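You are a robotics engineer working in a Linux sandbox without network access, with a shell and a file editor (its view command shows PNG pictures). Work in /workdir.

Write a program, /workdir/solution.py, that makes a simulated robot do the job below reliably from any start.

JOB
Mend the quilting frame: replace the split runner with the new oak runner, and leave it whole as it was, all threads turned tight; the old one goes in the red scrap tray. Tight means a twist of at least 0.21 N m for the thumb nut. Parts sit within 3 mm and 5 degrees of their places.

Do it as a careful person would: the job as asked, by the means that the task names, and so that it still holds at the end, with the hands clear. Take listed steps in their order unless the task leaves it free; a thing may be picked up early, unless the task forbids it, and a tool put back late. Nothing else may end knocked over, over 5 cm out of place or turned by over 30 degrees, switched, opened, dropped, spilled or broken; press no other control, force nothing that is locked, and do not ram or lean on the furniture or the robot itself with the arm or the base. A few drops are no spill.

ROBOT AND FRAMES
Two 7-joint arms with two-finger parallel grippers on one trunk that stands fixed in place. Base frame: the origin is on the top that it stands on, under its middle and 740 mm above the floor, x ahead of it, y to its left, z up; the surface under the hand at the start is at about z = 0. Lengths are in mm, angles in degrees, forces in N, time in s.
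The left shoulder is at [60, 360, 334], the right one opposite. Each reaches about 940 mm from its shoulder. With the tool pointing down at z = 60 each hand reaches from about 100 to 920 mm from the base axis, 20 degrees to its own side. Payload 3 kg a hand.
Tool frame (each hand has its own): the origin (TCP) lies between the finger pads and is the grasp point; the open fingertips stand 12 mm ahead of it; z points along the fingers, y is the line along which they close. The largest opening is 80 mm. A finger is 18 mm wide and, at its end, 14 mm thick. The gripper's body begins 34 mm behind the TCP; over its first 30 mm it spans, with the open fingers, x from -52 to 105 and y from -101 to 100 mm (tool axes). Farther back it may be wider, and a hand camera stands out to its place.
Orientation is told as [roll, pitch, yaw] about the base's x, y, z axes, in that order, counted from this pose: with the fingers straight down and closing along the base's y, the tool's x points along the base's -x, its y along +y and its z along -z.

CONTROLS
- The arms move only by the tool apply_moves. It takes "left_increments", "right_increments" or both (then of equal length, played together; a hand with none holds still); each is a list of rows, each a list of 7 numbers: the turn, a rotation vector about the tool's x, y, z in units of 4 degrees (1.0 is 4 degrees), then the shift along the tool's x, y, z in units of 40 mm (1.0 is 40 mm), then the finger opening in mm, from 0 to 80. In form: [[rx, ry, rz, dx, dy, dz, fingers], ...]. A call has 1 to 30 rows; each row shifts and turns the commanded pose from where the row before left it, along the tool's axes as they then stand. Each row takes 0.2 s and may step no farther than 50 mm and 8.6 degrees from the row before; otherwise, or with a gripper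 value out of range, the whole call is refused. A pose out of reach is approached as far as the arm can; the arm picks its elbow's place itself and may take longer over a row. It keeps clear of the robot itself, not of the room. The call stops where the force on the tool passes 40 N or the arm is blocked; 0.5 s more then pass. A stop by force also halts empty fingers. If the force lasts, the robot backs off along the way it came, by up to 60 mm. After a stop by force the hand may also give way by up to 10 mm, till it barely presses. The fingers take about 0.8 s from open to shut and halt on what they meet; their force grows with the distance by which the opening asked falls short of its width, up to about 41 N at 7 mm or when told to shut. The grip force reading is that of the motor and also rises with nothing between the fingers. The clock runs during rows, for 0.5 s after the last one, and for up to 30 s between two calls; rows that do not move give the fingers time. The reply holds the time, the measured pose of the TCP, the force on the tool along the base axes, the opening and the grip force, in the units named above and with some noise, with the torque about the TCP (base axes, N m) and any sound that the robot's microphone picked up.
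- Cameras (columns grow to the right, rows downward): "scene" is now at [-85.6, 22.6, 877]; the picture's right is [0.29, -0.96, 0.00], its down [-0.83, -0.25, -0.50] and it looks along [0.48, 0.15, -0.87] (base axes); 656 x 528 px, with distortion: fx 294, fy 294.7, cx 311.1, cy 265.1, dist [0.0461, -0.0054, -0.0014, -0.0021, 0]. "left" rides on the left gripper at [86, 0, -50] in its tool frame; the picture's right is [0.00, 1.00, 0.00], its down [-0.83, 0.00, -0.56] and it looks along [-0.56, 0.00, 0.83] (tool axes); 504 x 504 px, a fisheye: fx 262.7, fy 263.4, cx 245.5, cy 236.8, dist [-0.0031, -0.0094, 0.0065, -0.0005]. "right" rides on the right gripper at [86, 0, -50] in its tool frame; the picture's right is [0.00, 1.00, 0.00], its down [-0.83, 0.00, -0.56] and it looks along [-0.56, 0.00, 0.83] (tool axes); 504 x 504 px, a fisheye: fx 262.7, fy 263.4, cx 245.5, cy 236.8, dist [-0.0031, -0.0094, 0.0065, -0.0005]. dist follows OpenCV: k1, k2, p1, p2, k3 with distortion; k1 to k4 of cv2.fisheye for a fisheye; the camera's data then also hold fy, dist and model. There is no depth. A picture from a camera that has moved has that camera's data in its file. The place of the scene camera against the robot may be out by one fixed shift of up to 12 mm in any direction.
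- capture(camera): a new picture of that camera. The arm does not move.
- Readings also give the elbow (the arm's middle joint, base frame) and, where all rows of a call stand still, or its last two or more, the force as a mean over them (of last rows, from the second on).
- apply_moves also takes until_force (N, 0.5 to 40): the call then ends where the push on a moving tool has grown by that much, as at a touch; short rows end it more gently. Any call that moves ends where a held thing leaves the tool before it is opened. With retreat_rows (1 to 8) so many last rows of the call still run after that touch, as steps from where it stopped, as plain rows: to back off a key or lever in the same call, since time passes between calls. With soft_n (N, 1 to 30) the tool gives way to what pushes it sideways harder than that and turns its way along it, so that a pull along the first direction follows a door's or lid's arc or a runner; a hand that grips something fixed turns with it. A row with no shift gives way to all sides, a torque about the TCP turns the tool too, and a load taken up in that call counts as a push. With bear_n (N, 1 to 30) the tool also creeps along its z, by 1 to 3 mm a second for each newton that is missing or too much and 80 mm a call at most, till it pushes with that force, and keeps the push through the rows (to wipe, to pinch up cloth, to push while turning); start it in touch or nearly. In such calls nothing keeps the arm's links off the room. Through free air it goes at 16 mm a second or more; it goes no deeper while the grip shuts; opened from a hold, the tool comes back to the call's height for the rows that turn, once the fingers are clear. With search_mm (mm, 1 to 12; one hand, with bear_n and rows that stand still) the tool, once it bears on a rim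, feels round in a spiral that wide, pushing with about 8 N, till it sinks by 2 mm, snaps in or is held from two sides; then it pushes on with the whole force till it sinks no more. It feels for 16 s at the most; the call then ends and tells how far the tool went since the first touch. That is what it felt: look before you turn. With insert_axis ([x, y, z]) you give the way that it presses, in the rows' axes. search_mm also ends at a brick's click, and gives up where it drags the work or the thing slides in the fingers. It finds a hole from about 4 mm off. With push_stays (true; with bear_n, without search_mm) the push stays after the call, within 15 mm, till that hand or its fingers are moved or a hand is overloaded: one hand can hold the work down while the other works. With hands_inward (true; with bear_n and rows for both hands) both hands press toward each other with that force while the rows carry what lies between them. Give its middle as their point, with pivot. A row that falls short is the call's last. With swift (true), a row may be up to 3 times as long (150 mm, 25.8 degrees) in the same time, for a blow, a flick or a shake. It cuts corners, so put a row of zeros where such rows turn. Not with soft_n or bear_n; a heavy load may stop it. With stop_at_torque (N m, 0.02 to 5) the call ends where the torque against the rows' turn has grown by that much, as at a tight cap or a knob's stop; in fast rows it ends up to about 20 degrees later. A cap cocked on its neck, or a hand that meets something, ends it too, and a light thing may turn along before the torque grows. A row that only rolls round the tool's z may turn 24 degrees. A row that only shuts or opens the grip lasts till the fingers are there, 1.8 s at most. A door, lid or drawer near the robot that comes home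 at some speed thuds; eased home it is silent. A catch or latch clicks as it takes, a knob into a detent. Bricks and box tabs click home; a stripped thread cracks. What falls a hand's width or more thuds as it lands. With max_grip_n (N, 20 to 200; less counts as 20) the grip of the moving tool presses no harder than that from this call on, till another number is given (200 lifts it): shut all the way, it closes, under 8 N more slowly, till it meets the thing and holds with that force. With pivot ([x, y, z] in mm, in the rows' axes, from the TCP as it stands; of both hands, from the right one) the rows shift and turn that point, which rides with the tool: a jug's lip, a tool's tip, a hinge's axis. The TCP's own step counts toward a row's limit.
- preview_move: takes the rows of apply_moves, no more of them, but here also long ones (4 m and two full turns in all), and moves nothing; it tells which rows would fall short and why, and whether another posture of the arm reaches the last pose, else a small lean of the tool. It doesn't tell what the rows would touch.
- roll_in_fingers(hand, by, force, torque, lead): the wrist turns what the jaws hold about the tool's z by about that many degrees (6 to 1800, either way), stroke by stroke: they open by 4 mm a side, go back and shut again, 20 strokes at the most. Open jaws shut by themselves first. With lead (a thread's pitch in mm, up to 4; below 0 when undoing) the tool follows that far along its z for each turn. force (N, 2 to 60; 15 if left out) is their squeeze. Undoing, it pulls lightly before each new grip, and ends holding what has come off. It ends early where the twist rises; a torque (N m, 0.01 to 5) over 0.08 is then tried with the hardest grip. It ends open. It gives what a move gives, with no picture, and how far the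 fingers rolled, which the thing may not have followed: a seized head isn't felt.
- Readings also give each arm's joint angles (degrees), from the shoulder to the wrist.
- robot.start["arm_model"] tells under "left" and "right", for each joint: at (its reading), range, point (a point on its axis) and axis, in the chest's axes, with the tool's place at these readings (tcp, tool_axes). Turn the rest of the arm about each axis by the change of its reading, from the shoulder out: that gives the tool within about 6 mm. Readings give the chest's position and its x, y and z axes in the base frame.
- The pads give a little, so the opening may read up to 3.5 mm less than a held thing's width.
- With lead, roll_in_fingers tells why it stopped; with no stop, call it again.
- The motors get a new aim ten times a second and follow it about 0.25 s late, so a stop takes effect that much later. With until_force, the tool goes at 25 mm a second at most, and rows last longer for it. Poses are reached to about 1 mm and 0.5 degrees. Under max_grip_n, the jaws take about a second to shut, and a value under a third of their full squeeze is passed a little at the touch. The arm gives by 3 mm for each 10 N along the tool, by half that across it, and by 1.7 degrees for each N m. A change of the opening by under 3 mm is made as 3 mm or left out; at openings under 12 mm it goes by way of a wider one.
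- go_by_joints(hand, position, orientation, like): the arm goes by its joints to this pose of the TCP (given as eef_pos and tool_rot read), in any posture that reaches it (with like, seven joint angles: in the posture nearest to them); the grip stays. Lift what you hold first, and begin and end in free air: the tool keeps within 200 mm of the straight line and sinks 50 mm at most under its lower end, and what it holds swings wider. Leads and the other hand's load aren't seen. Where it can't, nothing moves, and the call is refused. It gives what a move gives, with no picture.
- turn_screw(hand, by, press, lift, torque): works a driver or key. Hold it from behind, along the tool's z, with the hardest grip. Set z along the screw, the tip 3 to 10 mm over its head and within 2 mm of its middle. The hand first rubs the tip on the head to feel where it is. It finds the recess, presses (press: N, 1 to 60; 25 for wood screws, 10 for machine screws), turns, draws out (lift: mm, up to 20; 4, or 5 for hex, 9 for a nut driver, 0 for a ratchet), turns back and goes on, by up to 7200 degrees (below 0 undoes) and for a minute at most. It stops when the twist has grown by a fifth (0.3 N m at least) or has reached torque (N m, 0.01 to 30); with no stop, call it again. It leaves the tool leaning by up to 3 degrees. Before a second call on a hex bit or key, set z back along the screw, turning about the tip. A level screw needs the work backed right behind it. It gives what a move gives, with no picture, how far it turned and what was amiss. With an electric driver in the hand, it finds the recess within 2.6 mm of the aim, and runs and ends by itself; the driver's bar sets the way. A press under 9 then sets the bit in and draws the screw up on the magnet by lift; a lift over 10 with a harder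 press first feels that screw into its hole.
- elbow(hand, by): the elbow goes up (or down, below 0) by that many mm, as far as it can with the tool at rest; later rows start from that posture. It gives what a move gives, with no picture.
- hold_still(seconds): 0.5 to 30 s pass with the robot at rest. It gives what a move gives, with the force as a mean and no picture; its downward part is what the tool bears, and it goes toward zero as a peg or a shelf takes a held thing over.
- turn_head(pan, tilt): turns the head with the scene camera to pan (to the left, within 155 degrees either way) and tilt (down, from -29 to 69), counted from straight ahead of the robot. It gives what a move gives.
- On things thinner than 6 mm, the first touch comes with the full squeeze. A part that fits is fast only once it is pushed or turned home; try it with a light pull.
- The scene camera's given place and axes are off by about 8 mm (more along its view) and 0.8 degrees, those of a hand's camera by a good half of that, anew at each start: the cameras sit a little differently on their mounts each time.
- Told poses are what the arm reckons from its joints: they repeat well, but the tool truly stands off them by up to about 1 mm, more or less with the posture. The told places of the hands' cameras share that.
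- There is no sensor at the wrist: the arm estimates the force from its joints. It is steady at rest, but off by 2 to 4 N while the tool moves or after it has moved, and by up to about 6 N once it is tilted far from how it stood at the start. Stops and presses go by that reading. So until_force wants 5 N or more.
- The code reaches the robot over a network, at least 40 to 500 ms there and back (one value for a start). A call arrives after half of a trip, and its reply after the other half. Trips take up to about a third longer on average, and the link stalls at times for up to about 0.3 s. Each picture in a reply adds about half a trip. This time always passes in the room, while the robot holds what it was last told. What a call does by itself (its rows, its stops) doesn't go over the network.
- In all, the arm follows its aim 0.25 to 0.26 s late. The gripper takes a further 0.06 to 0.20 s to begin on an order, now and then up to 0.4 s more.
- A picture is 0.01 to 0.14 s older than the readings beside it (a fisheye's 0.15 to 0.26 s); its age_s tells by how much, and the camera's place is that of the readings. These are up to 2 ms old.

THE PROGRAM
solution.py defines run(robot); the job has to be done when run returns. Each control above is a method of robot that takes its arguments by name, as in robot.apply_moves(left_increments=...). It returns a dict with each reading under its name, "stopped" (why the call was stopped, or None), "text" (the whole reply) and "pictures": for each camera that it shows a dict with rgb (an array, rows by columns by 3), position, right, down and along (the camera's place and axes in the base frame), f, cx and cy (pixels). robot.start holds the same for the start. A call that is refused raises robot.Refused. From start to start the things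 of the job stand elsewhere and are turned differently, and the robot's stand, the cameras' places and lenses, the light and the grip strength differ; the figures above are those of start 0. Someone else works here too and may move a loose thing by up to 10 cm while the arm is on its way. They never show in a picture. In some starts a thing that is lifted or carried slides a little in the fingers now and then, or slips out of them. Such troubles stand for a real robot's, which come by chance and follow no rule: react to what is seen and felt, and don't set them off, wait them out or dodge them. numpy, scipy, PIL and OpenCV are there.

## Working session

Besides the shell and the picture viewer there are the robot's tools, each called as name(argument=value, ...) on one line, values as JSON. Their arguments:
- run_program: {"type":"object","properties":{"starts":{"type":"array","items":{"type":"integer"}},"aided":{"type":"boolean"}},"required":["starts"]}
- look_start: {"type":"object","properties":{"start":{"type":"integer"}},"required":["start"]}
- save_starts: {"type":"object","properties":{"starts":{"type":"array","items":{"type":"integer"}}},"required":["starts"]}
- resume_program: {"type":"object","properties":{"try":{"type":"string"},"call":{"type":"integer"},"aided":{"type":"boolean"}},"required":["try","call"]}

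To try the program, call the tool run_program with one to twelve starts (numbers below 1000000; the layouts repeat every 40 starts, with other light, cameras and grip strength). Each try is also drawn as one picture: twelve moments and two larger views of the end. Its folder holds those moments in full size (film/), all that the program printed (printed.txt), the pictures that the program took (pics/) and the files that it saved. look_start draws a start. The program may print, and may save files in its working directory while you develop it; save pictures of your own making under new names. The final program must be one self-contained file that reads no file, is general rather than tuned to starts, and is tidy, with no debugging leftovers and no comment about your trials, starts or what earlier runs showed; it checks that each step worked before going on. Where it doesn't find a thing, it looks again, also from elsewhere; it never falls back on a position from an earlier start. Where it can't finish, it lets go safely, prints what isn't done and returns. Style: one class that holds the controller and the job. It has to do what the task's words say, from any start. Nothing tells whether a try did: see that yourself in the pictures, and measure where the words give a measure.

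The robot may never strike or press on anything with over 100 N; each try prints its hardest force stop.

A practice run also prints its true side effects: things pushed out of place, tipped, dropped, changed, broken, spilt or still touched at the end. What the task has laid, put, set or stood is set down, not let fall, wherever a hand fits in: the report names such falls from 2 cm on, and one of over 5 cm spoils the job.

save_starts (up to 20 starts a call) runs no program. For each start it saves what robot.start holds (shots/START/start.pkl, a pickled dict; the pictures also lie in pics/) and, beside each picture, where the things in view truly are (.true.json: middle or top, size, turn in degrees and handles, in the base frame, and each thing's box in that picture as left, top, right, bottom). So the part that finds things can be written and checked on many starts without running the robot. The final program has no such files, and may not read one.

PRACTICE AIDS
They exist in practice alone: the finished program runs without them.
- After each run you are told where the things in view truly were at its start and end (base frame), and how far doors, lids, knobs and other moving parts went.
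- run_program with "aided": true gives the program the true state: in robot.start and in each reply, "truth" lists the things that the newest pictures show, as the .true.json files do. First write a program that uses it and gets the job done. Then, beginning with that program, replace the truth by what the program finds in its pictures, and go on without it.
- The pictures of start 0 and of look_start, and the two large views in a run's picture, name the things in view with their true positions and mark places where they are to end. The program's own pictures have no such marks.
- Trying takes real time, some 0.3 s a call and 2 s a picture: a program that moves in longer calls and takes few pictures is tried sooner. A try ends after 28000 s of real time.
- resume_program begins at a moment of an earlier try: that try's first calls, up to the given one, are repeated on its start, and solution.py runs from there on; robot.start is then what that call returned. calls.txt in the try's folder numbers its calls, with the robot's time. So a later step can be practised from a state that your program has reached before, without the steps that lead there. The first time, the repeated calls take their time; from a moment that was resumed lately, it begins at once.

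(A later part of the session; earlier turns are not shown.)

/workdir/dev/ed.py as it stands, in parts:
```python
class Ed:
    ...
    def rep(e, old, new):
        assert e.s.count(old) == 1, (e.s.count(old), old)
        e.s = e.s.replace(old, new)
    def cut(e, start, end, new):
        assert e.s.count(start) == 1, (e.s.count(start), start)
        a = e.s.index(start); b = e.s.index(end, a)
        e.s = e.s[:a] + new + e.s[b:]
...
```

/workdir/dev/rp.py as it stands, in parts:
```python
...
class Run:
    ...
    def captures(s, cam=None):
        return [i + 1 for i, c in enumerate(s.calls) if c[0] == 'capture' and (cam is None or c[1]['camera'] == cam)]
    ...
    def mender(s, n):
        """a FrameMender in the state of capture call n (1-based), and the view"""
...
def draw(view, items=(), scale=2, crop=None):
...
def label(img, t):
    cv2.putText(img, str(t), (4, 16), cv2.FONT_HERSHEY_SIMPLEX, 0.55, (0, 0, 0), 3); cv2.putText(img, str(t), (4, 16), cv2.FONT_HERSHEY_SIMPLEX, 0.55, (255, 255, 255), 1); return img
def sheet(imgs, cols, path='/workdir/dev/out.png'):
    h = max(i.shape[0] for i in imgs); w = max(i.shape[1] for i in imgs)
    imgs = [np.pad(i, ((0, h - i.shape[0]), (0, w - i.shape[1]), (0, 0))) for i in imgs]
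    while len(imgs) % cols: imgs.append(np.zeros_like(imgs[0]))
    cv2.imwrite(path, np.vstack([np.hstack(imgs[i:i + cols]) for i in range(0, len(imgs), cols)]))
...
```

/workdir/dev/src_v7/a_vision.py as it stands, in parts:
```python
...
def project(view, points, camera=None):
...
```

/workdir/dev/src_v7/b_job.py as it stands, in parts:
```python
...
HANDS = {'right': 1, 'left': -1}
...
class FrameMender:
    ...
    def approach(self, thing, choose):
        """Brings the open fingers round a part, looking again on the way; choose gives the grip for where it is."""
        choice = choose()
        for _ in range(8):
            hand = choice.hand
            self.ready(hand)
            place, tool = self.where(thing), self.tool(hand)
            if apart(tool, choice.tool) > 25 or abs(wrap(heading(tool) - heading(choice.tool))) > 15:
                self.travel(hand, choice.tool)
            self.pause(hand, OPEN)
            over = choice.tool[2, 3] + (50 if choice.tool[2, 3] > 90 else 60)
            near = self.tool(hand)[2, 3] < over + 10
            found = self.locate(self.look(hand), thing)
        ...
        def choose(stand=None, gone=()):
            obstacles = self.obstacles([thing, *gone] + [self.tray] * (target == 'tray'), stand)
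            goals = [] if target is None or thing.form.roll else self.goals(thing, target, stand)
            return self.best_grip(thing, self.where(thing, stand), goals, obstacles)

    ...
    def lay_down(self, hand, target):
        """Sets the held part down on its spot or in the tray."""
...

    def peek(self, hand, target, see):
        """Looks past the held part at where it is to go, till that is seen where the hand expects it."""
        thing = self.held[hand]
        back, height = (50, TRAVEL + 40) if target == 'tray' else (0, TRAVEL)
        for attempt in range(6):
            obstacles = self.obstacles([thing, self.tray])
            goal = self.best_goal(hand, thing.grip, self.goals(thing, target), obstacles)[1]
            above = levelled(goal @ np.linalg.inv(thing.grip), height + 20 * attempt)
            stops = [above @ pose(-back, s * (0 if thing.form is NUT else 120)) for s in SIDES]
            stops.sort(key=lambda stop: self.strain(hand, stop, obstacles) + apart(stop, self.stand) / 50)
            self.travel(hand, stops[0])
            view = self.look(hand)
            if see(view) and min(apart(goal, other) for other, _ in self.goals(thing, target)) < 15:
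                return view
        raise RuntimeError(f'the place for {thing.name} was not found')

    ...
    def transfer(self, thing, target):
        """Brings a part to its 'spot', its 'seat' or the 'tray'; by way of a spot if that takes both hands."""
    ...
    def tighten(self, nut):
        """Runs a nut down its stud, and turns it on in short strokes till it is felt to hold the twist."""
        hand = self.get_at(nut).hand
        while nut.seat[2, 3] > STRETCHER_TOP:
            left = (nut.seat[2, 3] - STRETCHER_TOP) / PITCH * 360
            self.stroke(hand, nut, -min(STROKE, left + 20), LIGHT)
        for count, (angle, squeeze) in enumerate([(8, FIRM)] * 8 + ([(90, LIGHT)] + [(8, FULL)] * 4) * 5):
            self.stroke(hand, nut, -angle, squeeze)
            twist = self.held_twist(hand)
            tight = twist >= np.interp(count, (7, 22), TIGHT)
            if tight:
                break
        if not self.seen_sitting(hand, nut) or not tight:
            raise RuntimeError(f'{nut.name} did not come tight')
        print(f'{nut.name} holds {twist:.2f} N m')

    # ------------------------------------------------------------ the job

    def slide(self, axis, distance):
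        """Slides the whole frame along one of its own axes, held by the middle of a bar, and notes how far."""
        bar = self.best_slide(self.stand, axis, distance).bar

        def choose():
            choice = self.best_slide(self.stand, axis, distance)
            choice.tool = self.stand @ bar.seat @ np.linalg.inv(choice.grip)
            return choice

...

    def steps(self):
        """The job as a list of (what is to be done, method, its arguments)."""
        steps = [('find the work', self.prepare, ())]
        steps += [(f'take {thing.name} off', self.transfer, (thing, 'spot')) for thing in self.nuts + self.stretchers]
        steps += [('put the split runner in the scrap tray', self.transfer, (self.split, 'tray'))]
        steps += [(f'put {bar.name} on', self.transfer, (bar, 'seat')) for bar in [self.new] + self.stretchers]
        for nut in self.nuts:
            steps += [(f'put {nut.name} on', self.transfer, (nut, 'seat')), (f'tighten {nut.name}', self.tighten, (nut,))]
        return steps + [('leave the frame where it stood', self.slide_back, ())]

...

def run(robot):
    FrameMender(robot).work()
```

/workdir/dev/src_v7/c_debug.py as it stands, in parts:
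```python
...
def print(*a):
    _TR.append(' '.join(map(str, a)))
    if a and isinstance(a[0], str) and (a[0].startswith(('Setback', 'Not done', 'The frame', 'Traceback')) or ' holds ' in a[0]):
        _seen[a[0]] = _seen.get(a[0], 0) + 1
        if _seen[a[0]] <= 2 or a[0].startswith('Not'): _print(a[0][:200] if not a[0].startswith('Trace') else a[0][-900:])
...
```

```bash
cd /workdir/runs/020_start142; grep -an "Setback\|LOST\|>transfer\|!!" trace.txt | cut -c1-200 | tail -40; cat /workdir/dev/rp.py
```

```text
31:   44.8 #20  >transfer thumb nut 1 spot
61:  148.2 #51  >transfer thumb nut 2 spot
91:  256.9 #96  >transfer thumb nut 3 spot
121:  356.6 #130 >transfer thumb nut 4 spot
160:  503.8 #191 >transfer stretcher 1 spot
179:  543.8 #214 >transfer stretcher 2 spot
198:  597.8 #249 >transfer split runner tray
220:  641.6 #278 >transfer new runner seat
254:  718.8 #341 >transfer stretcher 1 seat
264:  753.7 #368   !! apply_moves stopped in row 3 (right hand): the held thing left the tool; the commanded pose is now the measured one []
266:Setback: stretcher 1 slipped out of the fingers.
267:  755.1 #369 >transfer stretcher 1 seat
275:  771.3 #379   find_lost -> None LOST r0 (472.3 -167.4 -0.8 y163.8)
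285:  825.4 #408   !! apply_moves stopped in row 5 (left hand): the held thing left the tool; the commanded pose is now the measured one []
287:Setback: stretcher 1 slipped out of the fingers.
288:  826.8 #409 >transfer stretcher 1 seat
296:  846.3 #420   find_lost -> None LOST r0 (472.9 -166.8 -0.8 y163.4)
333:  969.9 #506 >transfer stretcher 2 seat
366: 1036.1 #558 >transfer thumb nut 1 seat
423: 1197.5 #651 >transfer thumb nut 2 seat
475: 1335.1 #730 >transfer thumb nut 3 seat
485: 1359.0 #749   !! apply_moves stopped in row 5 (right hand): the held thing left the tool; the commanded pose is now the measured one ['heard: thud']
487:Setback: thumb nut 3 slipped out of the fingers.
488: 1360.4 #750 >transfer thumb nut 3 seat
495: 1376.2 #759   find_lost -> None LOST r180 (311.7 -202.7 8.2 y-3.3)
503: 1424.0 #774   !! apply_moves stopped in row 6 (left hand): the held thing left the tool; the commanded pose is now the measured one []
505:Setback: thumb nut 3 slipped out of the fingers.
506: 1425.4 #775 >transfer thumb nut 3 seat
552:Setback: thumb nut 3 was not found.
553: 1848.3 #878 >transfer thumb nut 3 seat
599:Setback: thumb nut 3 was not found.
"""replay helpers: R = Run('008_start43'); R.view(55); R.mender(55)"""
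import pickle, glob, numpy as np, cv2, types, sys
from types import SimpleNamespace
src = open('/workdir/dev/src/a_vision.py').read() + open('/workdir/dev/src/b_job.py').read()
ns = {}
exec(compile(src, 'sol', 'exec'), ns)
globals().update({k: v for k, v in ns.items() if not k.startswith('__')})
np.set_printoptions(precision=2, suppress=True, linewidth=200)
def P(T): return 'None' if T is None else '(%.1f %.1f %.1f y%.1f)' % (*T[:3, 3], heading(T))
def F(r): return 'fit%s s%.2f n%.0f' % (P(r.pose), r.score, r.support)
class Run:
    def __init__(s, name):
        s.dir = '/workdir/runs/' + name
        s.log = pickle.load(open(s.dir + '/log.pkl', 'rb'))
        s.calls = s.log['calls']
    def captures(s, cam=None):
        return [i + 1 for i, c in enumerate(s.calls) if c[0] == 'capture' and (cam is None or c[1]['camera'] == cam)]
    def state(s, n):
        st = dict(s.log['start'])
        for c in s.calls[:n]: st.update(c[2])
        return st
    def pic(s, n):
        name, k, d, snap = s.calls[n - 1]
        p = dict(d['pictures'][k['camera']]); p['rgb'] = cv2.imdecode(p['rgb'], 1)
        return k['camera'], p
    def mender(s, n):
        """a FrameMender in the state of capture call n (1-based), and the view"""
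        m = FrameMender(SimpleNamespace(start=s.log['start']))
        m.state = s.state(n)
        name, k, d, snap = s.calls[n - 1]
        m.stand = snap['stand']; m.correction = dict(snap['corr']); m.mount = dict(snap['mount'])
        for t, v in zip(m.parts, snap['parts']):
            vars(t).update(v)
        cam, p = s.pic(n)
        view = view_of(p, m.correction[cam])
        m.calibrated = {h for h in HANDS if m.correction[h].any()}
        if s.log.get('maps'): m.maps = SimpleNamespace(**s.log['maps'])
        if cam != 'scene':
            view.hand = view.told @ np.linalg.inv(m.mount[cam])
            m.bias[cam] = np.linalg.inv(m.reading(cam)) @ view.hand
            view.blocks = [(hand_solids(m.state[cam + '_grip_width']), view.hand)]
            for t in m.parts:
                if t.grip is not None:
                    m.held[cam] = t
        view.name = cam
        return m, view
def draw(view, items=(), scale=2, crop=None):
    img = cv2.resize(view.lens['rgb'], None, fx=scale, fy=scale, interpolation=cv2.INTER_CUBIC)[..., ::-1].copy()
    cols = [(0, 255, 0), (255, 0, 255), (255, 255, 0), (0, 255, 255)]
    for (model, where), col in zip(items, cols):
        e = moved(where, seen_edges(view, model, where))
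        for u, v in project(view, e[:, :3]):
            cv2.circle(img, (int(((u + .5) * scale - .5) * 16), int(((v + .5) * scale - .5) * 16)), 16, col, -1, cv2.LINE_AA, 4)
    if crop: img = img[crop[1] * scale:crop[3] * scale, crop[0] * scale:crop[2] * scale]
    return img
def label(img, t):
    cv2.putText(img, str(t), (4, 16), cv2.FONT_HERSHEY_SIMPLEX, 0.55, (0, 0, 0), 3); cv2.putText(img, str(t), (4, 16), cv2.FONT_HERSHEY_SIMPLEX, 0.55, (255, 255, 255), 1); return img
def sheet(imgs, cols, path='/workdir/dev/out.png'):
    h = max(i.shape[0] for i in imgs); w = max(i.shape[1] for i in imgs)
    imgs = [np.pad(i, ((0, h - i.shape[0]), (0, w - i.shape[1]), (0, 0))) for i in imgs]
    while len(imgs) % cols: imgs.append(np.zeros_like(imgs[0]))
    cv2.imwrite(path, np.vstack([np.hstack(imgs[i:i + cols]) for i in range(0, len(imgs), cols)]))
ONE = lambda form: [(form, np.eye(4))]
```

View /workdir/runs/020_start142/film.png

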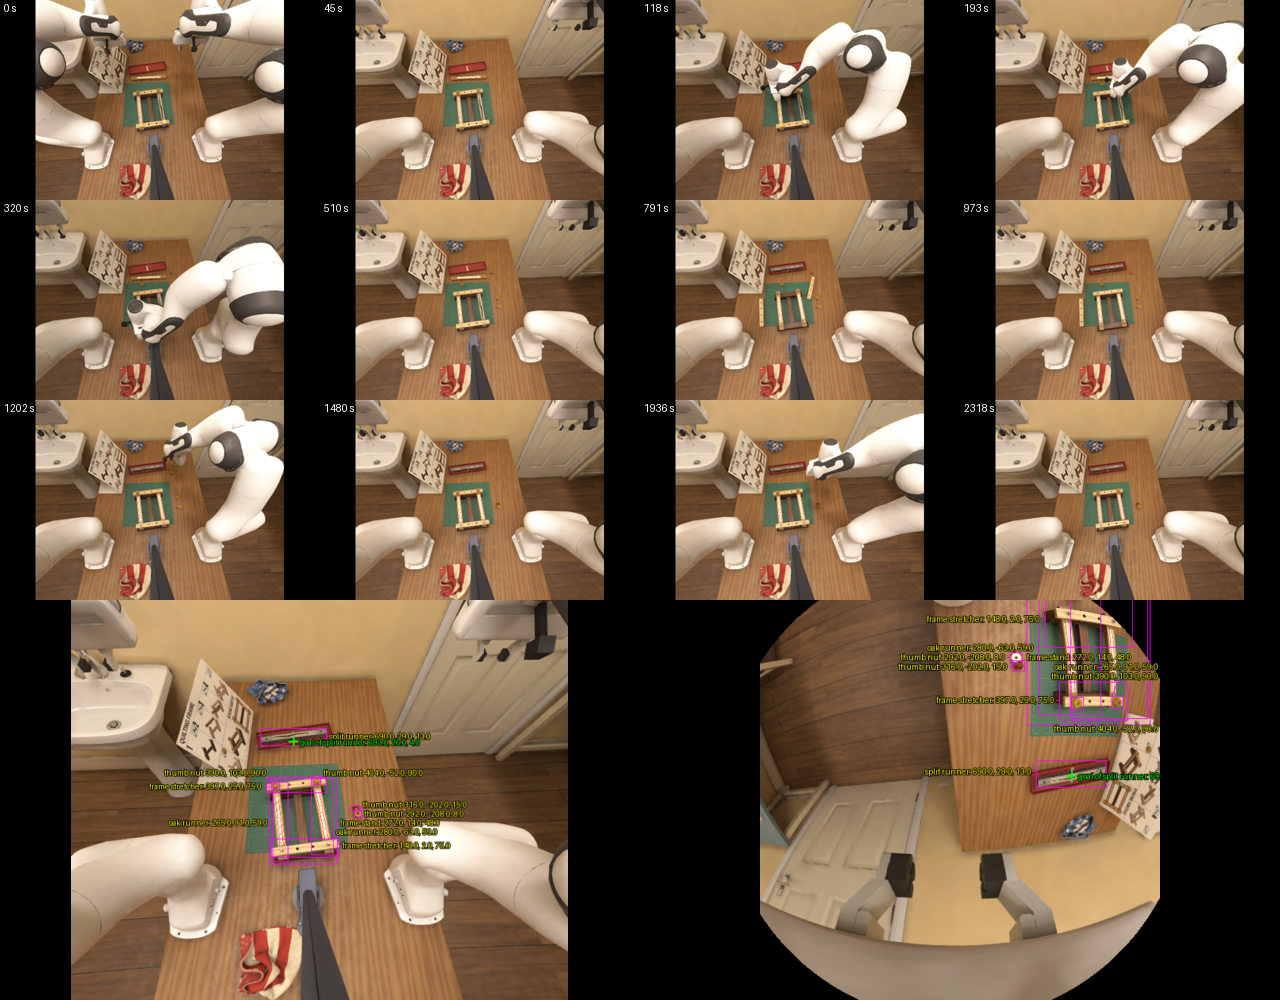

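```bash
cd /workdir/runs/020_start142; sed -n 475,520p trace.txt | cut -c1-220; cd /workdir/dev; cat > t.py <<'E'
from rp import *
R = Run('020_start142')
c = [n for n in R.captures() if 740 <= n <= 795]
print(c)
imgs=[]
for n in c[:16]:
    m, v = R.mender(n)
    p = project(v, np.array([[305, -204, 10.]]))[0]
    u0, v0 = int(np.clip(p[0]-60,0,384)), int(np.clip(p[1]-60,0,384))
    imgs.append(label(draw(v, [], 3, (u0, v0, u0+120, v0+120)), n))
sheet(imgs, 4)
E
python3 t.py
```

```text
 1335.1 #730 >transfer thumb nut 3 seat
 1335.1 #730  >take thumb nut 3 seat
 1339.7 #734    recognise view (372.5 -206.3 0.0 y-155.8) 130 2.00 0 [10,10,1.50,0.10] f -> fit(372.4 -205.9 -0.4 y-156.1) s0.72 n36 d0.64 
 1339.7 #734   see_loose view thumb nut 3 -> True 
 1343.7 #738    recognise view (372.4 -205.9 0.0 y-156.1) 130 2.00 0 [10,10,1.50,0.10] f -> fit(372.3 -206.2 0.1 y-157.0) s0.79 n40 d0.68 
 1343.7 #738   see_loose view thumb nut 3 -> True 
 1349.9 #743   settle right (372.3 -206.2 33.1 y-60.0) -> None [ 0.01 -0.05 -0.26  0.04 -0.02  0.02]
 1352.9 #744   touch_down right 15.11 8.00 -> 14.27 (372.9 -206.0 14.3 y-60.0) F[-1.1, 0.6, 2.7] w43.7
 1355.3 #747   follow view thumb nut 3 -> None [ -0.11  -0.   -14.11   0.04  -0.02   0.02] looks [  0.13   0.08 -14.24  -0.01  -0.03   0.02]
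 1357.2 #748   draw_off right (372.8 -206.0 26.5 y-60.0) 8.00 -> None (372.6 -206.2 26.2 y-60.0) F[-0.7, 1.1, 0.8] w27.2
 1359.0 #749   !! apply_moves stopped in row 5 (right hand): the held thing left the tool; the commanded pose is now the measured one ['heard: thud']
 1360.4 #750   let_go right 0 -> None (372.2 -206.7 150.0 y-60.0) F[-1.5, 0.1, 1.9] w33.9
Setback: thumb nut 3 slipped out of the fingers.
 1360.4 #750 >transfer thumb nut 3 seat
 1360.4 #750  >take thumb nut 3 seat
 1360.4 #750   >find_lost thumb nut 3
 1364.3 #753    see_frame view 30 -> True (271.0 14.8 0.0 y5.3)
 1370.0 #756     recognise view (271.0 14.8 0.0 y5.3) 30 2.50 -> fit(271.8 15.4 0.0 y5.0) s0.56 n132 d0.92 
 1370.0 #756    see_frame view 30 -> False (271.0 14.8 0.0 y5.3)
 1376.2 #759    see_frame view 30 -> True (271.1 15.0 0.1 y5.4)
 1376.2 #759   find_lost -> None LOST r180 (311.7 -202.7 8.2 y-3.3)
 1408.1 #764    recognise view (311.7 -202.7 8.2 y-3.3) 130 2.00 0 [10,10,1.50,0.10] f -> fit(314.0 -202.9 6.4 y-3.2) s0.46 n33 d2.84 
 1408.1 #764   see_loose view thumb nut 3 -> True 
 1412.2 #768    recognise view (314.0 -202.9 6.4 y-3.2) 130 2.00 0 [10,10,1.50,0.10] f -> fit(315.1 -202.6 6.1 y-2.9) s0.51 n36 d2.19 
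 1412.2 #768   see_loose view thumb nut 3 -> True 
 1416.6 #769   settle left (315.1 -202.6 39.1 y0.0) -> None [ 0.02  0.23 -0.35 -0.08 -0.01  0.07]
 1419.7 #770   touch_down left 21.10 8.00 -> 20.75 (315.3 -203.2 20.7 y-0.1) F[3.1, -0.1, -0.5] w44.0
 1421.9 #773   follow view thumb nut 3 -> None [ -0.32   0.39 -14.59  -0.08  -0.01   0.07] looks [ -1.05   0.45 -14.3   -0.04   1.16   0.06]
 1424.0 #774   !! apply_moves stopped in row 6 (left hand): the held thing left the tool; the commanded pose is now the measured one []
 1425.4 #775    let_go left 0 -> None (315.8 -202.8 46.7 y-0.1) F[1.9, 0.2, -1.9] w33.9
Setback: thumb nut 3 slipped out of the fingers.
 1425.4 #775 >transfer thumb nut 3 seat
 1425.4 #775  >take thumb nut 3 seat
 1425.4 #775   >find_lost thumb nut 3
 1429.9 #779    see_frame view 30 -> True (272.5 14.9 -0.4 y5.3)
 1438.6 #782     recognise view (272.5 14.9 0.0 y5.3) 30 2.50 -> fit(272.6 14.7 -0.2 y5.2) s0.70 n275 d0.54 
 1438.6 #782    see_frame view 30 -> True (272.6 14.7 -0.2 y5.2)
 1445.4 #785    see_frame view 30 -> True (272.5 14.5 0.4 y5.4)
 1474.4 #788     recognise view (272.5 14.5 0.0 y5.4) 30 2.50 -> fit(272.3 13.7 1.0 y5.3) s0.66 n260 d0.74 
 1474.4 #788    see_frame view 30 -> True (272.3 13.7 1.0 y5.3)
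 1485.8 #792     recognise view (272.3 13.7 0.0 y5.3) 30 2.50 -> fit(271.1 14.6 0.1 y5.2) s0.70 n237 d0.86 
 1485.8 #792    see_frame view 30 -> True (271.1 14.6 0.1 y5.2)
 1495.7 #795    see_frame view 30 -> True (271.5 15.0 -0.2 y5.4)
 1526.8 #799    see_frame view 30 -> True (272.6 14.9 -0.2 y5.3)
 1532.0 #802    see_frame view 30 -> True (272.8 13.7 0.8 y5.3)
 1538.4 #805    see_frame view 30 -> True (272.4 14.8 0.0 y5.3)
[747, 753, 756, 759, 764, 768, 773, 779, 782, 785, 788, 792, 795]
```

View /workdir/dev/out.png

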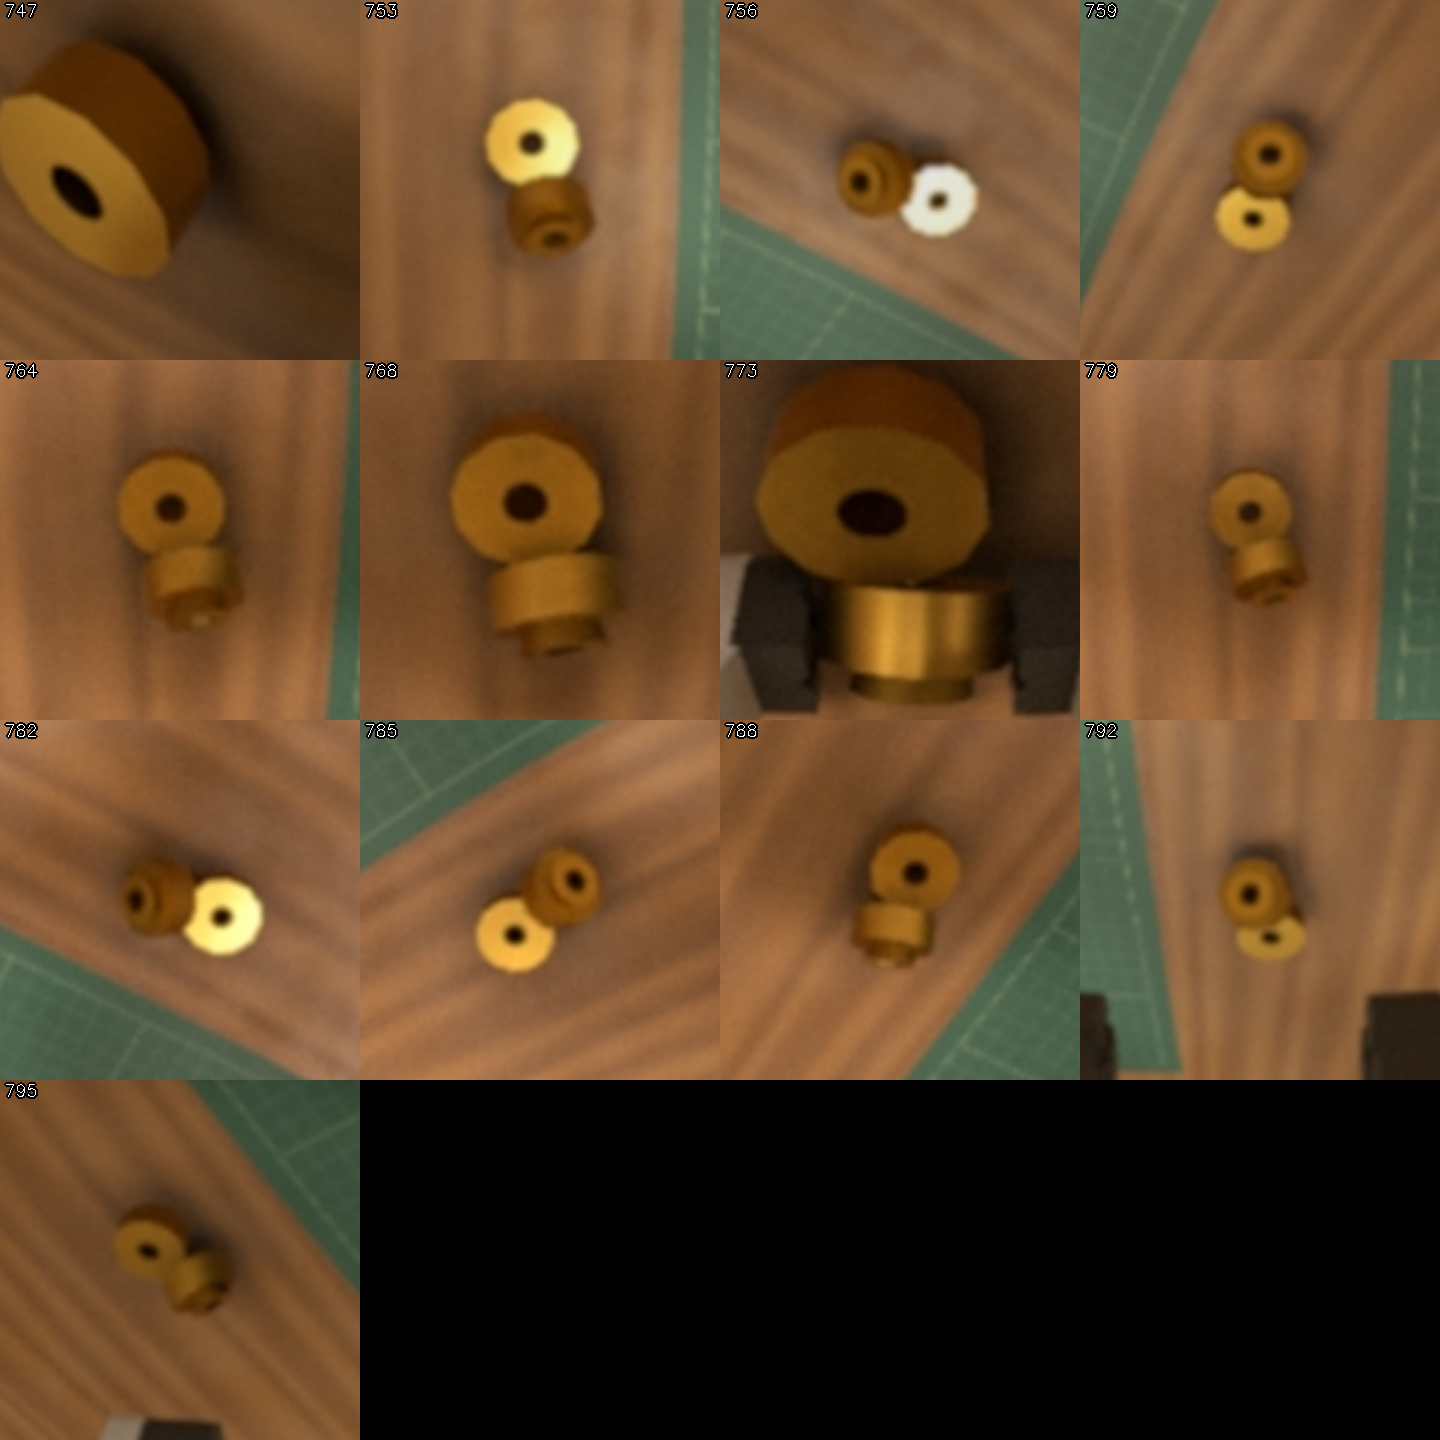

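```bash
cd /workdir/runs/020_start140; n=$(grep -an "did not come tight" trace.txt | head -1 | cut -d: -f1); sed -n $((n-125)),$((n+40))p trace.txt | cut -c1-190 | grep -av "held_twist" | awk 'NR<50 || NR>75'; grep -a held_twist trace.txt | awk '{printf "%s ", $NF}'
```

```text
 1253.7 #595  stroke left thumb nut 1 -300.00 22.00 -> None (633.0 285.0 101.0 y135.7) F[-0.9, -0.2, -1.0] w27.2 g20 T-0.04 q-196
 1260.9 #596  stroke left thumb nut 1 -300.00 22.00 -> None (633.2 284.2 99.9 y134.7) F[-3.3, -0.7, 0.0] w27.2 g20 T0.05 q-198
 1268.3 #597  stroke left thumb nut 1 -300.00 22.00 -> None (633.0 284.6 98.9 y135.0) F[-1.7, -1.1, -0.9] w27.2 g20 T0.01 q-196
 1273.1 #598  stroke left thumb nut 1 -137.60 22.00 -> None (633.1 284.1 98.5 y147.8) F[3.7, -3.5, -1.3] w27.5 g21 T0.04 q-185
 1275.6 #599  stroke left thumb nut 1 -8 42.00 -> None (633.3 284.5 98.7 y139.9) F[0.9, -1.2, 1.3] w26.5 g41 T0.09 q-192
 1281.0 #602  stroke left thumb nut 1 -8 42.00 -> None (633.9 284.1 98.4 y162.8) F[2.4, -0.9, 0.0] w26.5 g41 T0.37 q-173
 1286.0 #605  stroke left thumb nut 1 -8 42.00 -> None (633.8 284.0 98.3 y154.8) F[0.0, -2.3, -0.6] w26.8 g41 T0.42 q-180
 1292.9 #611  see_frame view -> True (501.2 349.6 0.3 y-57.7)
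 1292.9 #611   see_mounted view thumb nut 1 -> fit(634.3 285.5 82.5 y-57.7) s0.74 n37 d0.66 
 1292.9 #611  sits view thumb nut 1 -> True 
thumb nut 1 holds 0.40 N m
 1292.9 #611 tighten -> None 
 1292.9 #611 >transfer thumb nut 2 seat
 1292.9 #611  >take thumb nut 2 seat
 1305.4 #616    recognise view (299.4 209.7 0.0 y-115.1) 130 2.00 0 [10,10,1.50,0.10] f -> fit(298.9 208.6 0.6 y-115.2) s0.66 n33 d0.67 
 1305.4 #616   see_loose view thumb nut 2 -> True 
 1310.6 #620    recognise view (298.9 208.6 0.0 y-115.2) 130 2.00 0 [10,10,1.50,0.10] f -> fit(299.0 208.9 1.0 y-115.3) s0.72 n36 d0.72 
 1310.6 #620   see_loose view thumb nut 2 -> True 
 1314.4 #622   settle right (299.0 208.9 34.0 y60.0) -> None [-0.02  0.07  0.04  0.13  0.01 -0.07]
 1317.4 #623   touch_down right 15.98 8.00 -> 15.64 (299.2 209.0 15.6 y60.1) F[1.7, -2.7, -1.5] w43.5
 1320.8 #626   follow view thumb nut 2 -> None [ -0.17   0.33 -14.85   0.13   0.    -0.07] looks [  0.14   0.33 -14.98   0.1   -0.38  -0.07]
 1323.2 #627   draw_off right (299.3 208.7 28.0 y60.1) 8.00 -> None (299.2 208.5 27.1 y60.1) F[2.8, -1.8, -2.8] w27.0
 1325.2 #628  take -> right 
 1325.2 #628  >put_on right
 1332.3 #631   follow view thumb nut 2 -> None [ -0.17   0.33 -14.85   0.13   0.    -0.07] looks [  0.14   0.33 -14.98   0.1   -0.38  -0.07]
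 1332.3 #631   see_frame view -> True (499.0 349.4 0.2 y-57.4)
 1332.3 #631   studs view -> (498.9 349.2 0.2 y-57.3) [ 0.16 -0.15  0.    0.    0.    0.06]
 1336.0 #634   follow view thumb nut 2 -> None [ -0.17   0.33 -14.85   0.13   0.    -0.07] looks [  0.14   0.33 -14.98   0.1   -0.38  -0.07]
 1336.0 #634   see_frame view -> True (499.0 349.6 0.5 y-57.3)
 1354.0 #648    settle right (500.5 201.8 115.0 y-119.2) -> None [ 0.25  0.8  -0.03  0.04 -0.02  0.05]
 1356.3 #649    touch_down right 106.01 8.00 -> 105.64 (500.8 201.8 105.6 y-119.2) F[2.2, -3.5, -2.3] w26.5
 1357.5 #651    follow view thumb nut 2 -> None [ -0.17   0.33 -14.85   0.13   0.    -0.07] looks [  0.14   0.33 -14.98   0.1   -0.38  -0.07]
 1357.5 #651   enter right (500.8 201.8 89.9 y-119.3) 96.16 -> True top 90.6
 1360.1 #652   touch_down right 99.71 5.00 -> 105.41 (500.6 201.6 105.4 y-119.3) F[2.7, -3.7, -1.4] w26.5
 1362.0 #653   let_go right 89.86 -> None (500.6 201.6 105.4 y-119.3) F[2.4, -3.6, -1.7] w34.5
 1366.2 #657   see_frame view -> True (498.7 348.6 0.2 y-57.4)
 1366.2 #657    see_mounted view thumb nut 2 -> fit(500.4 201.3 90.1 y-57.4) s0.71 n36 d0.67 
 1366.2 #657   sits view thumb nut 2 -> True 
 1366.2 #657  put_on -> None 
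 1366.2 #657 transfer -> None 
 1366.2 #657 >tighten thumb nut 2
 1369.7 #660  see_frame view -> True (498.6 348.5 0.1 y-57.5)
 1369.7 #660  see_mounted view thumb nut 2 [1,1,0.10,0.05] -> fit(500.2 201.0 89.8 y-57.5) s0.71 n36 d0.22 
 1380.5 #668  settle right (500.2 201.0 122.8 y-120.0) -> None [ 0.24  0.03 -0.23 -0.49 -0.16  0.08]
 1383.7 #669  touch_down right 104.84 8.00 -> 103.77 (500.6 201.0 103.8 y-120.1) F[2.4, -2.8, 0.0] w43.5
 1388.8 #670  stroke right thumb nut 2 -300.00 22.00 -> None (500.2 199.2 104.6 y-49.6) F[2.6, -3.2, -1.3] w27.5 g20 T0.08 q78
 1395.8 #671  stroke right thumb nut 2 -300.00 22.00 -> None (499.8 200.1 103.9 y-74.2) F[2.3, -3.6, 1.8] w27.5 g20 T-0.01 q102
 1403.0 #672  stroke right thumb nut 2 -300.00 22.00 -> None (499.5 200.4 102.3 y-75.2) F[-0.5, -1.2, -1.0] w27.5 g20 T0.05 q103
 1410.1 #673  stroke right thumb nut 2 -300.00 22.00 -> None (499.8 200.1 101.3 y-75.7) F[2.0, -3.0, -1.9] w27.5 g20 T0.15 q103
 1554.9 #744  stroke right thumb nut 2 -8 200.00 -> None (500.3 200.3 98.0 y-72.9) F[1.0, -4.1, -1.3] w27.0 g41 T0.16 q101
 1561.5 #747  stroke right thumb nut 2 -90 22.00 -> None (499.6 200.2 98.8 y-73.3) F[1.1, -2.3, -1.0] w27.5 g20 T0.08 q101
 1566.8 #750  stroke right thumb nut 2 -8 200.00 -> None (499.7 199.9 98.5 y-50.7) F[2.4, -2.9, -1.1] w26.5 g41 T0.30 q79
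 1571.9 #753  stroke right thumb nut 2 -8 200.00 -> None (499.6 199.9 98.4 y-58.5) F[0.6, -5.3, -1.5] w27.0 g41 T0.54 q87
 1576.8 #756  stroke right thumb nut 2 -8 200.00 -> None (499.3 200.1 98.2 y-66.6) F[0.9, -3.8, -0.3] w27.2 g42 T0.20 q95
 1581.6 #759  stroke right thumb nut 2 -8 200.00 -> None (500.2 200.4 98.3 y-75.1) F[2.0, -2.7, -0.6] w27.0 g42 T0.08 q103
 1588.5 #762  stroke right thumb nut 2 -90 22.00 -> None (500.1 200.3 98.5 y-75.0) F[1.0, -3.5, -0.3] w27.2 g20 T0.00 q103
 1594.3 #765  stroke right thumb nut 2 -8 200.00 -> None (499.8 199.7 97.3 y-52.7) F[-1.8, -5.0, -1.4] w26.8 g41 T0.19 q81
 1599.9 #768  stroke right thumb nut 2 -8 200.00 -> None (500.3 199.6 98.3 y-60.3) F[-0.5, -4.7, 0.6] w27.0 g41 T0.55 q89
 1604.8 #771  stroke right thumb nut 2 -8 200.00 -> None (500.0 200.0 98.3 y-68.7) F[2.4, -1.3, 0.2] w27.2 g41 T0.20 q97
 1609.8 #774  stroke right thumb nut 2 -8 200.00 -> None (499.4 199.7 97.9 y-47.1) F[-0.9, -5.4, -1.7] w26.8 g41 T0.18 q76
 1616.7 #780  see_frame view -> True (500.3 347.8 0.6 y-57.9)
 1616.7 #780   see_mounted view thumb nut 2 -> fit(500.7 200.4 82.6 y-57.9) s0.68 n34 d0.76 
 1616.7 #780  sits view thumb nut 2 -> True 
Setback: thumb nut 2 did not come tight.
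 1616.7 #780 >tighten thumb nut 2
 1621.7 #784  see_frame view -> True (500.5 347.7 0.5 y-57.9)
 1621.7 #784  see_mounted view thumb nut 2 [1,1,0.10,0.05] -> fit(501.0 200.3 82.5 y-57.9) s0.69 n34 d0.21 
 1640.0 #798  settle right (501.0 200.3 115.5 y-30.0) -> None [-0.38  0.37  0.02 -0.07 -0.27  0.03]
 1643.0 #799  touch_down right 97.45 8.00 -> 97.73 (501.0 200.6 97.7 y-30.0) F[1.2, -1.9, -1.8] w43.8
 1645.5 #800  stroke right thumb nut 2 -8 42.00 -> None (500.8 200.5 97.8 y-37.4) F[1.6, 0.2, -1.1] w27.2 g41 T0.48 q67
 1650.7 #803  stroke right thumb nut 2 -8 42.00 -> None (501.1 200.3 97.9 y-45.9) F[1.0, -1.2, -1.0] w27.0 g41 T0.27 q75
 1655.5 #806  stroke right thumb nut 2 -8 42.00 -> None (500.8 200.7 99.2 y-53.3) F[2.2, -2.3, -1.0] w26.5 g41 T0.31 q82
 1660.5 #809  stroke right thumb nut 2 -8 42.00 -> None (501.6 200.1 98.1 y-61.1) F[3.1, -2.8, -0.7] w27.0 g40 T0.47 q89
 1665.6 #812  stroke right thumb nut 2 -8 42.00 -> None (501.5 200.2 98.3 y-69.7) F[1.6, -3.4, 0.6] w27.2 g41 T0.23 q97
 1670.8 #815  stroke right thumb nut 2 -8 42.00 -> None (501.5 200.3 99.2 y-47.9) F[2.4, -2.0, 0.0] w26.8 g41 T0.11 q76
 1675.9 #818  stroke right thumb nut 2 -8 42.00 -> None (501.5 200.3 98.7 y-55.1) F[1.8, -3.1, -2.1] w26.5 g41 T0.49 q83
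 1682.8 #824  see_frame view -> True (500.4 348.0 0.9 y-58.1)
 1682.8 #824   see_mounted view thumb nut 2 -> fit(500.1 200.6 83.1 y-58.1) s0.66 n33 d0.76 
 1682.8 #824  sits view thumb nut 2 -> True 
thumb nut 2 holds 0.28 N m
 1682.8 #824 tighten -> None 
 1682.8 #824 >transfer thumb nut 3 seat
 1682.8 #824  >take thumb nut 3 seat
 1693.1 #829    recognise view (438.0 29.2 0.0 y-130.6) 130 2.00 0 [10,10,1.50,0.10] f -> fit(439.5 28.7 0.0 y-131.3) s0.93 n46 d0.59 
 1693.1 #829   see_loose view thumb nut 3 -> True 
 1698.1 #833    recognise view (439.5 28.7 0.0 y-131.3) 130 2.00 0 [10,10,1.50,0.10] f -> fit(439.9 28.5 0.0 y-131.4) s0.85 n42 d0.66 
 1698.1 #833   see_loose view thumb nut 3 -> True 
 1703.2 #836   settle left (439.9 28.5 33.0 y-30.0) -> None [-0.07 -0.18  0.27  0.15 -0.11 -0.05]
 1706.2 #837   touch_down left 15.05 8.00 -> 15.98 (440.4 28.5 16.0 y-30.0) F[-1.0, 0.6, -0.1] w43.5
 1709.5 #840   follow view thumb nut 3 -> None [  0.01   0.16 -14.76   0.15  -0.11  -0.05] looks [  0.26   0.14 -14.86   0.14  -0.37  -0.05]
 1712.0 #841   draw_off left (440.0 28.2 26.7 y-30.0) 8.00 -> None (439.4 28.4 26.7 y-30.0) F[1.6, 2.1, -1.6] w27.2
 1714.0 #842  take -> left 
 1714.0 #842  >put_on left
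 1718.2 #845   follow view thumb nut 3 -> None [  0.01   0.16 -14.76   0.15  -0.11  -0.05] looks [  0.26   0.14 -14.86   0.14  -0.37  -0.05]
 1718.2 #845   see_frame view -> True (502.9 347.2 0.1 y-58.5)
 1718.2 #845   studs view -> (502.9 346.9 0.1 y-58.5) [ 0.22 -0.13  0.    0.    0.    0.01]
 1722.3 #848   follow view thumb nut 3 -> None [  0.01   0.16 -14.76   0.15  -0.11  -0.05] looks [  0.26   0.14 -14.86   0.14  -0.37  -0.05]
-0.05 0.17 0.40 0.04 0.24 0.17 0.17 -0.12 0.26 0.15 0.01 -0.03 -0.19 0.10 0.11 0.01 0.04 0.05 0.17 0.07 0.00 0.02 -0.03 0.23 0.09 -0.02 -0.07 0.01 0.19 0.12 -0.09 -0.06 0.21 0.13 0.01 -0.09 0.15 0.01 0.26 0.19 0.04 -0.18 0.28 -0.01 0.08 0.43 0.33 
```

```bash
cd /workdir/dev; cat > t.py <<'E'
from ed import *
with Ed() as e:
    e.rep('''        """Brings the open fingers round a part, looking again on the way; choose gives the grip for where it is."""
        choice = choose()
''', '''        """Brings the open fingers round a part, looking again on the way; choose gives the grip for where it is."""
        self.empty_hands()
        choice = choose()
''')
    e.rep('''    def peek(self, hand, target, see):''', '''    def empty_hands(self):
        for hand in HANDS:
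            if self.held[hand] is not None:
                self.lay_down(hand, 'spot')

    def peek(self, hand, target, see):''')
    e.rep('''        print(f'{nut.name} holds {twist:.2f} N m')
''', '''        print(f'{nut.name} holds {twist:.2f} N m')

    def screw_on(self, nut):
        if not nut.mounted:
            self.transfer(nut, 'seat')
        self.tighten(nut)
''')
    e.cut('    def steps(self):', 'def run(robot):', '''    def stages(self):
        """The job's stages in their order; each lists steps, (what is to be done, method, arguments), in any order."""
        def take_off(things):
            return [(f'take {thing.name} off', self.transfer, (thing, 'spot')) for thing in things]

        def put_on(bars):
            return [(f'put {bar.name} on', self.transfer, (bar, 'seat')) for bar in bars]

        return [[('find the work', self.prepare, ())], take_off(self.nuts), take_off(self.stretchers),
                [('put the split runner in the scrap tray', self.transfer, (self.split, 'tray'))],
                put_on([self.new]), put_on(self.stretchers),
                [(f'screw {nut.name} on tight', self.screw_on, (nut,)) for nut in self.nuts],
                [('leave the frame where it stood', self.slide_back, ())]]

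    def attempt(self, method, arguments, times):
        """Does a step, again if it goes wrong; a search of the whole table counts for five. Tells if it was done."""
        while times > 0:
            try:
                method(*arguments)
                return True
            except (RuntimeError, LookupError, self.robot.Refused) as trouble:
                print(f'Setback: {trouble}.')
                times -= 5 if isinstance(trouble, LookupError) else 1
        return False

    def work(self):
        """Goes through the stages. A step that fails waits for the rest of its stage, which may clear its way."""
        undone = []
        for stage in self.stages():
            for times in () if undone else (5, 10):
                stage = [step for step in stage if not self.attempt(*step[1:], times)]
            undone += [step[0] for step in stage]
        self.attempt(self.empty_hands, (), 3)
        for hand in HANDS:
            self.attempt(self.rest, (hand,), 2)
        print('Not done: ' + '; '.join(undone) + '.' if undone else 'The frame is mended.')


''')
E
python3 t.py; tail -50 src/b_job.py | head -20; cat ed.py; cat src/d_drop.py | head -70; cat s_job.py; awk 'length>120{print FILENAME": "FNR": "length}' src/a_vision.py src/b_job.py
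```

```text
            self.survey()
        for thing in self.stretchers + self.nuts:
            self.keep_spot(thing)

    def slide_back(self):
        for axis, distance in self.slid[::-1]:
            self.slide(axis, -distance)
        if self.slid:
            raise RuntimeError('the frame did not slide all the way back')

    def stages(self):
        """The job's stages in their order; each lists steps, (what is to be done, method, arguments), in any order."""
        def take_off(things):
            return [(f'take {thing.name} off', self.transfer, (thing, 'spot')) for thing in things]

        def put_on(bars):
            return [(f'put {bar.name} on', self.transfer, (bar, 'seat')) for bar in bars]

        return [[('find the work', self.prepare, ())], take_off(self.nuts), take_off(self.stretchers),
                [('put the split runner in the scrap tray', self.transfer, (self.split, 'tray'))],
class Ed:
    def __init__(e, path='/workdir/dev/src/b_job.py'): e.path = path; e.s = open(path).read()
    def rep(e, old, new):
        assert e.s.count(old) == 1, (e.s.count(old), old)
        e.s = e.s.replace(old, new)
    def cut(e, start, end, new):
        assert e.s.count(start) == 1, (e.s.count(start), start)
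        a = e.s.index(start); b = e.s.index(end, a)
        e.s = e.s[:a] + new + e.s[b:]
    def __enter__(e): return e
    def __exit__(e, t, *a):
        if t is None: open(e.path, 'w').write(e.s)


# ======== drop harness (development only)
_wrap('by_joints', lambda s, r, h, *a: str(np.round(s.state[h + '_joint angles']))) if VERBOSE else None
def _truth(self, thing):
    r = self.robot.capture(camera='scene') if False else self.state
    name = {'thumb': 'thumb nut', 'new': 'oak runner', 'split': 'split runner', 'stretcher': 'frame stretcher'}[thing.name.split()[0]]
    c = [t for t in r.get('truth', {}).get('things', []) if t['name'] == name] if isinstance(r.get('truth'), dict) else [t for t in r.get('truth', []) if t['name'] == name]
    if not c: return 'no truth'
    mid = carry(thing.pose, [0, 0, thing.form.half[2]])
    t = min(c, key=lambda t: np.linalg.norm(np.array(t['centre']) - mid))
    return 'mid %s truth %s size %s yaw %s tilt %s err %.1f' % (mid.round(), t['centre'], t['size'], t['yaw'], t['tilt'], np.linalg.norm(np.array(t['centre']) - mid))
_fl = FrameMender.find_lost
_oc2 = FrameMender.candidates
def _cand(self, views, thing, middle):
    c = sorted(_oc2(self, views, thing, middle), key=lambda f: -f.score ** 2 * f.support)
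    if c:
        rest = [f for f in c if f.form is not c[0].form or apart(f.pose, c[0].pose) > 0.3 * c[0].form.half[0] + 10]
        print('CAND', ['r%d %s' % (f.form.roll, _s(f)) for f in c[:1] + rest[:1]])
    return c
FrameMender.candidates = _cand
def _find_lost(self, thing):
    _fl(self, thing)
    print('FOUND #%d' % len(_LOG['calls']), thing.name, 'roll', thing.form.roll, _p(thing.pose), Rotation.from_matrix(thing.pose[:3, :3]).as_euler('xyz', degrees=True)[:2].round(), _truth(self, thing))
FrameMender.find_lost = _find_lost
_take = FrameMender.take
_dropped = {}
def _drop(self, hand, thing, target, mode, rng):
    print('DROP #%d' % len(_LOG['calls']), thing.name, target, mode)
    if mode == 'flip':
        hand = self.pass_over(hand)
        thing.form = thing.forms[-1]
        self.lay_down(hand, 'spot')
        thing.form, thing.lost = thing.forms[0], True
        raise RuntimeError('test flip')
    if mode == 'side':
        self.keep_spot(thing)
        if self.on_map('inland', thing.spot[None, :3, 3])[0] < 130: mode = 'plain'
    if mode == 'side':
        goal = self.best_goal(hand, thing.grip, self.goals(thing, 'spot'), self.obstacles([thing]))[1]
        tool = raised(goal @ np.linalg.inv(thing.grip), 175)
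        if thing.form.round:
            st = self.station(hand, tool); st[3] = 0; st[2] = 150
            self.travel(hand, self.at_station(hand, st))
            self.shift(hand, [0, 0, 0, 0, -rng.uniform(55, 75), 0])
        else:
            self.travel(hand, tool)
            self.shift(hand, [0, 0, 0, rng.choice([-1, 1]) * rng.uniform(45, 55), 0, 0])
            self.rise(hand, -95, 5.0, until_force=8.0)
    elif mode == 'near':
        self.shift(hand, [*rng.uniform(-1, 1, 2) * [8, 12], -rng.uniform(0, 25), *(rng.uniform(-1, 1, 3) * [3, 3, 6])])
    else:
        here = self.tool(hand)
        if target == 'spot': self.keep_spot(thing)
        there = self.best_goal(hand, thing.grip, self.goals(thing, target), self.obstacles([thing]))[1] @ np.linalg.inv(thing.grip)
        a, b = self.station(hand, here), self.station(hand, raised(there, 150))
        st = a + rng.uniform(0, 1) * (b - a)
        self.travel(hand, self.at_station(hand, st))
        self.shift(hand, [0, 0, 0, *(rng.uniform(-1, 1, 2) * ([20, 20] if thing.form.round else [20, 5])), 0])
    self.pause(hand, 50)
def _take2(self, thing, target):
    hand = _take(self, thing, target)
    rng = self.__dict__.setdefault('rng', np.random.default_rng(int(abs(self.robot.start['left_eef_pos'][0]) * 10 + abs(self.robot.start['right_eef_pos'][1]) * 1000)))
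    if thing.form.roll: return hand
    key = (thing.name, target)
    todo = _dropped.setdefault(key, list(SCHEDULE(thing, target, rng)))
    if todo: _drop(self, hand, thing, target, todo.pop(0), rng)
    return hand
FrameMender.take = _take2
VERBOSE = False
def SCHEDULE(thing, target, rng):
    if thing.name == 'new runner': return ['plain'] if rng.random() < .6 else ['side', 'plain']
    if thing.forms is NUTS: return [rng.choice(['plain', 'plain', 'side'])] if rng.random() < 0.3 else []
    return ['plain'] if rng.random() < 0.35 else []
_os = FrameMender.steps
FrameMender.steps = lambda self: [s for s in _os(self) if not s[0].startswith('tighten')]
_oa = FrameMender.attempt
FrameMender.attempt = lambda self, m, *a, times=5: _oa(self, m, *a, times=times)
src/b_job.py: 440: 123
src/b_job.py: 487: 121
src/b_job.py: 763: 135
src/b_job.py: 792: 123
src/b_job.py: 795: 127
src/b_job.py: 807: 123
src/b_job.py: 817: 122
```

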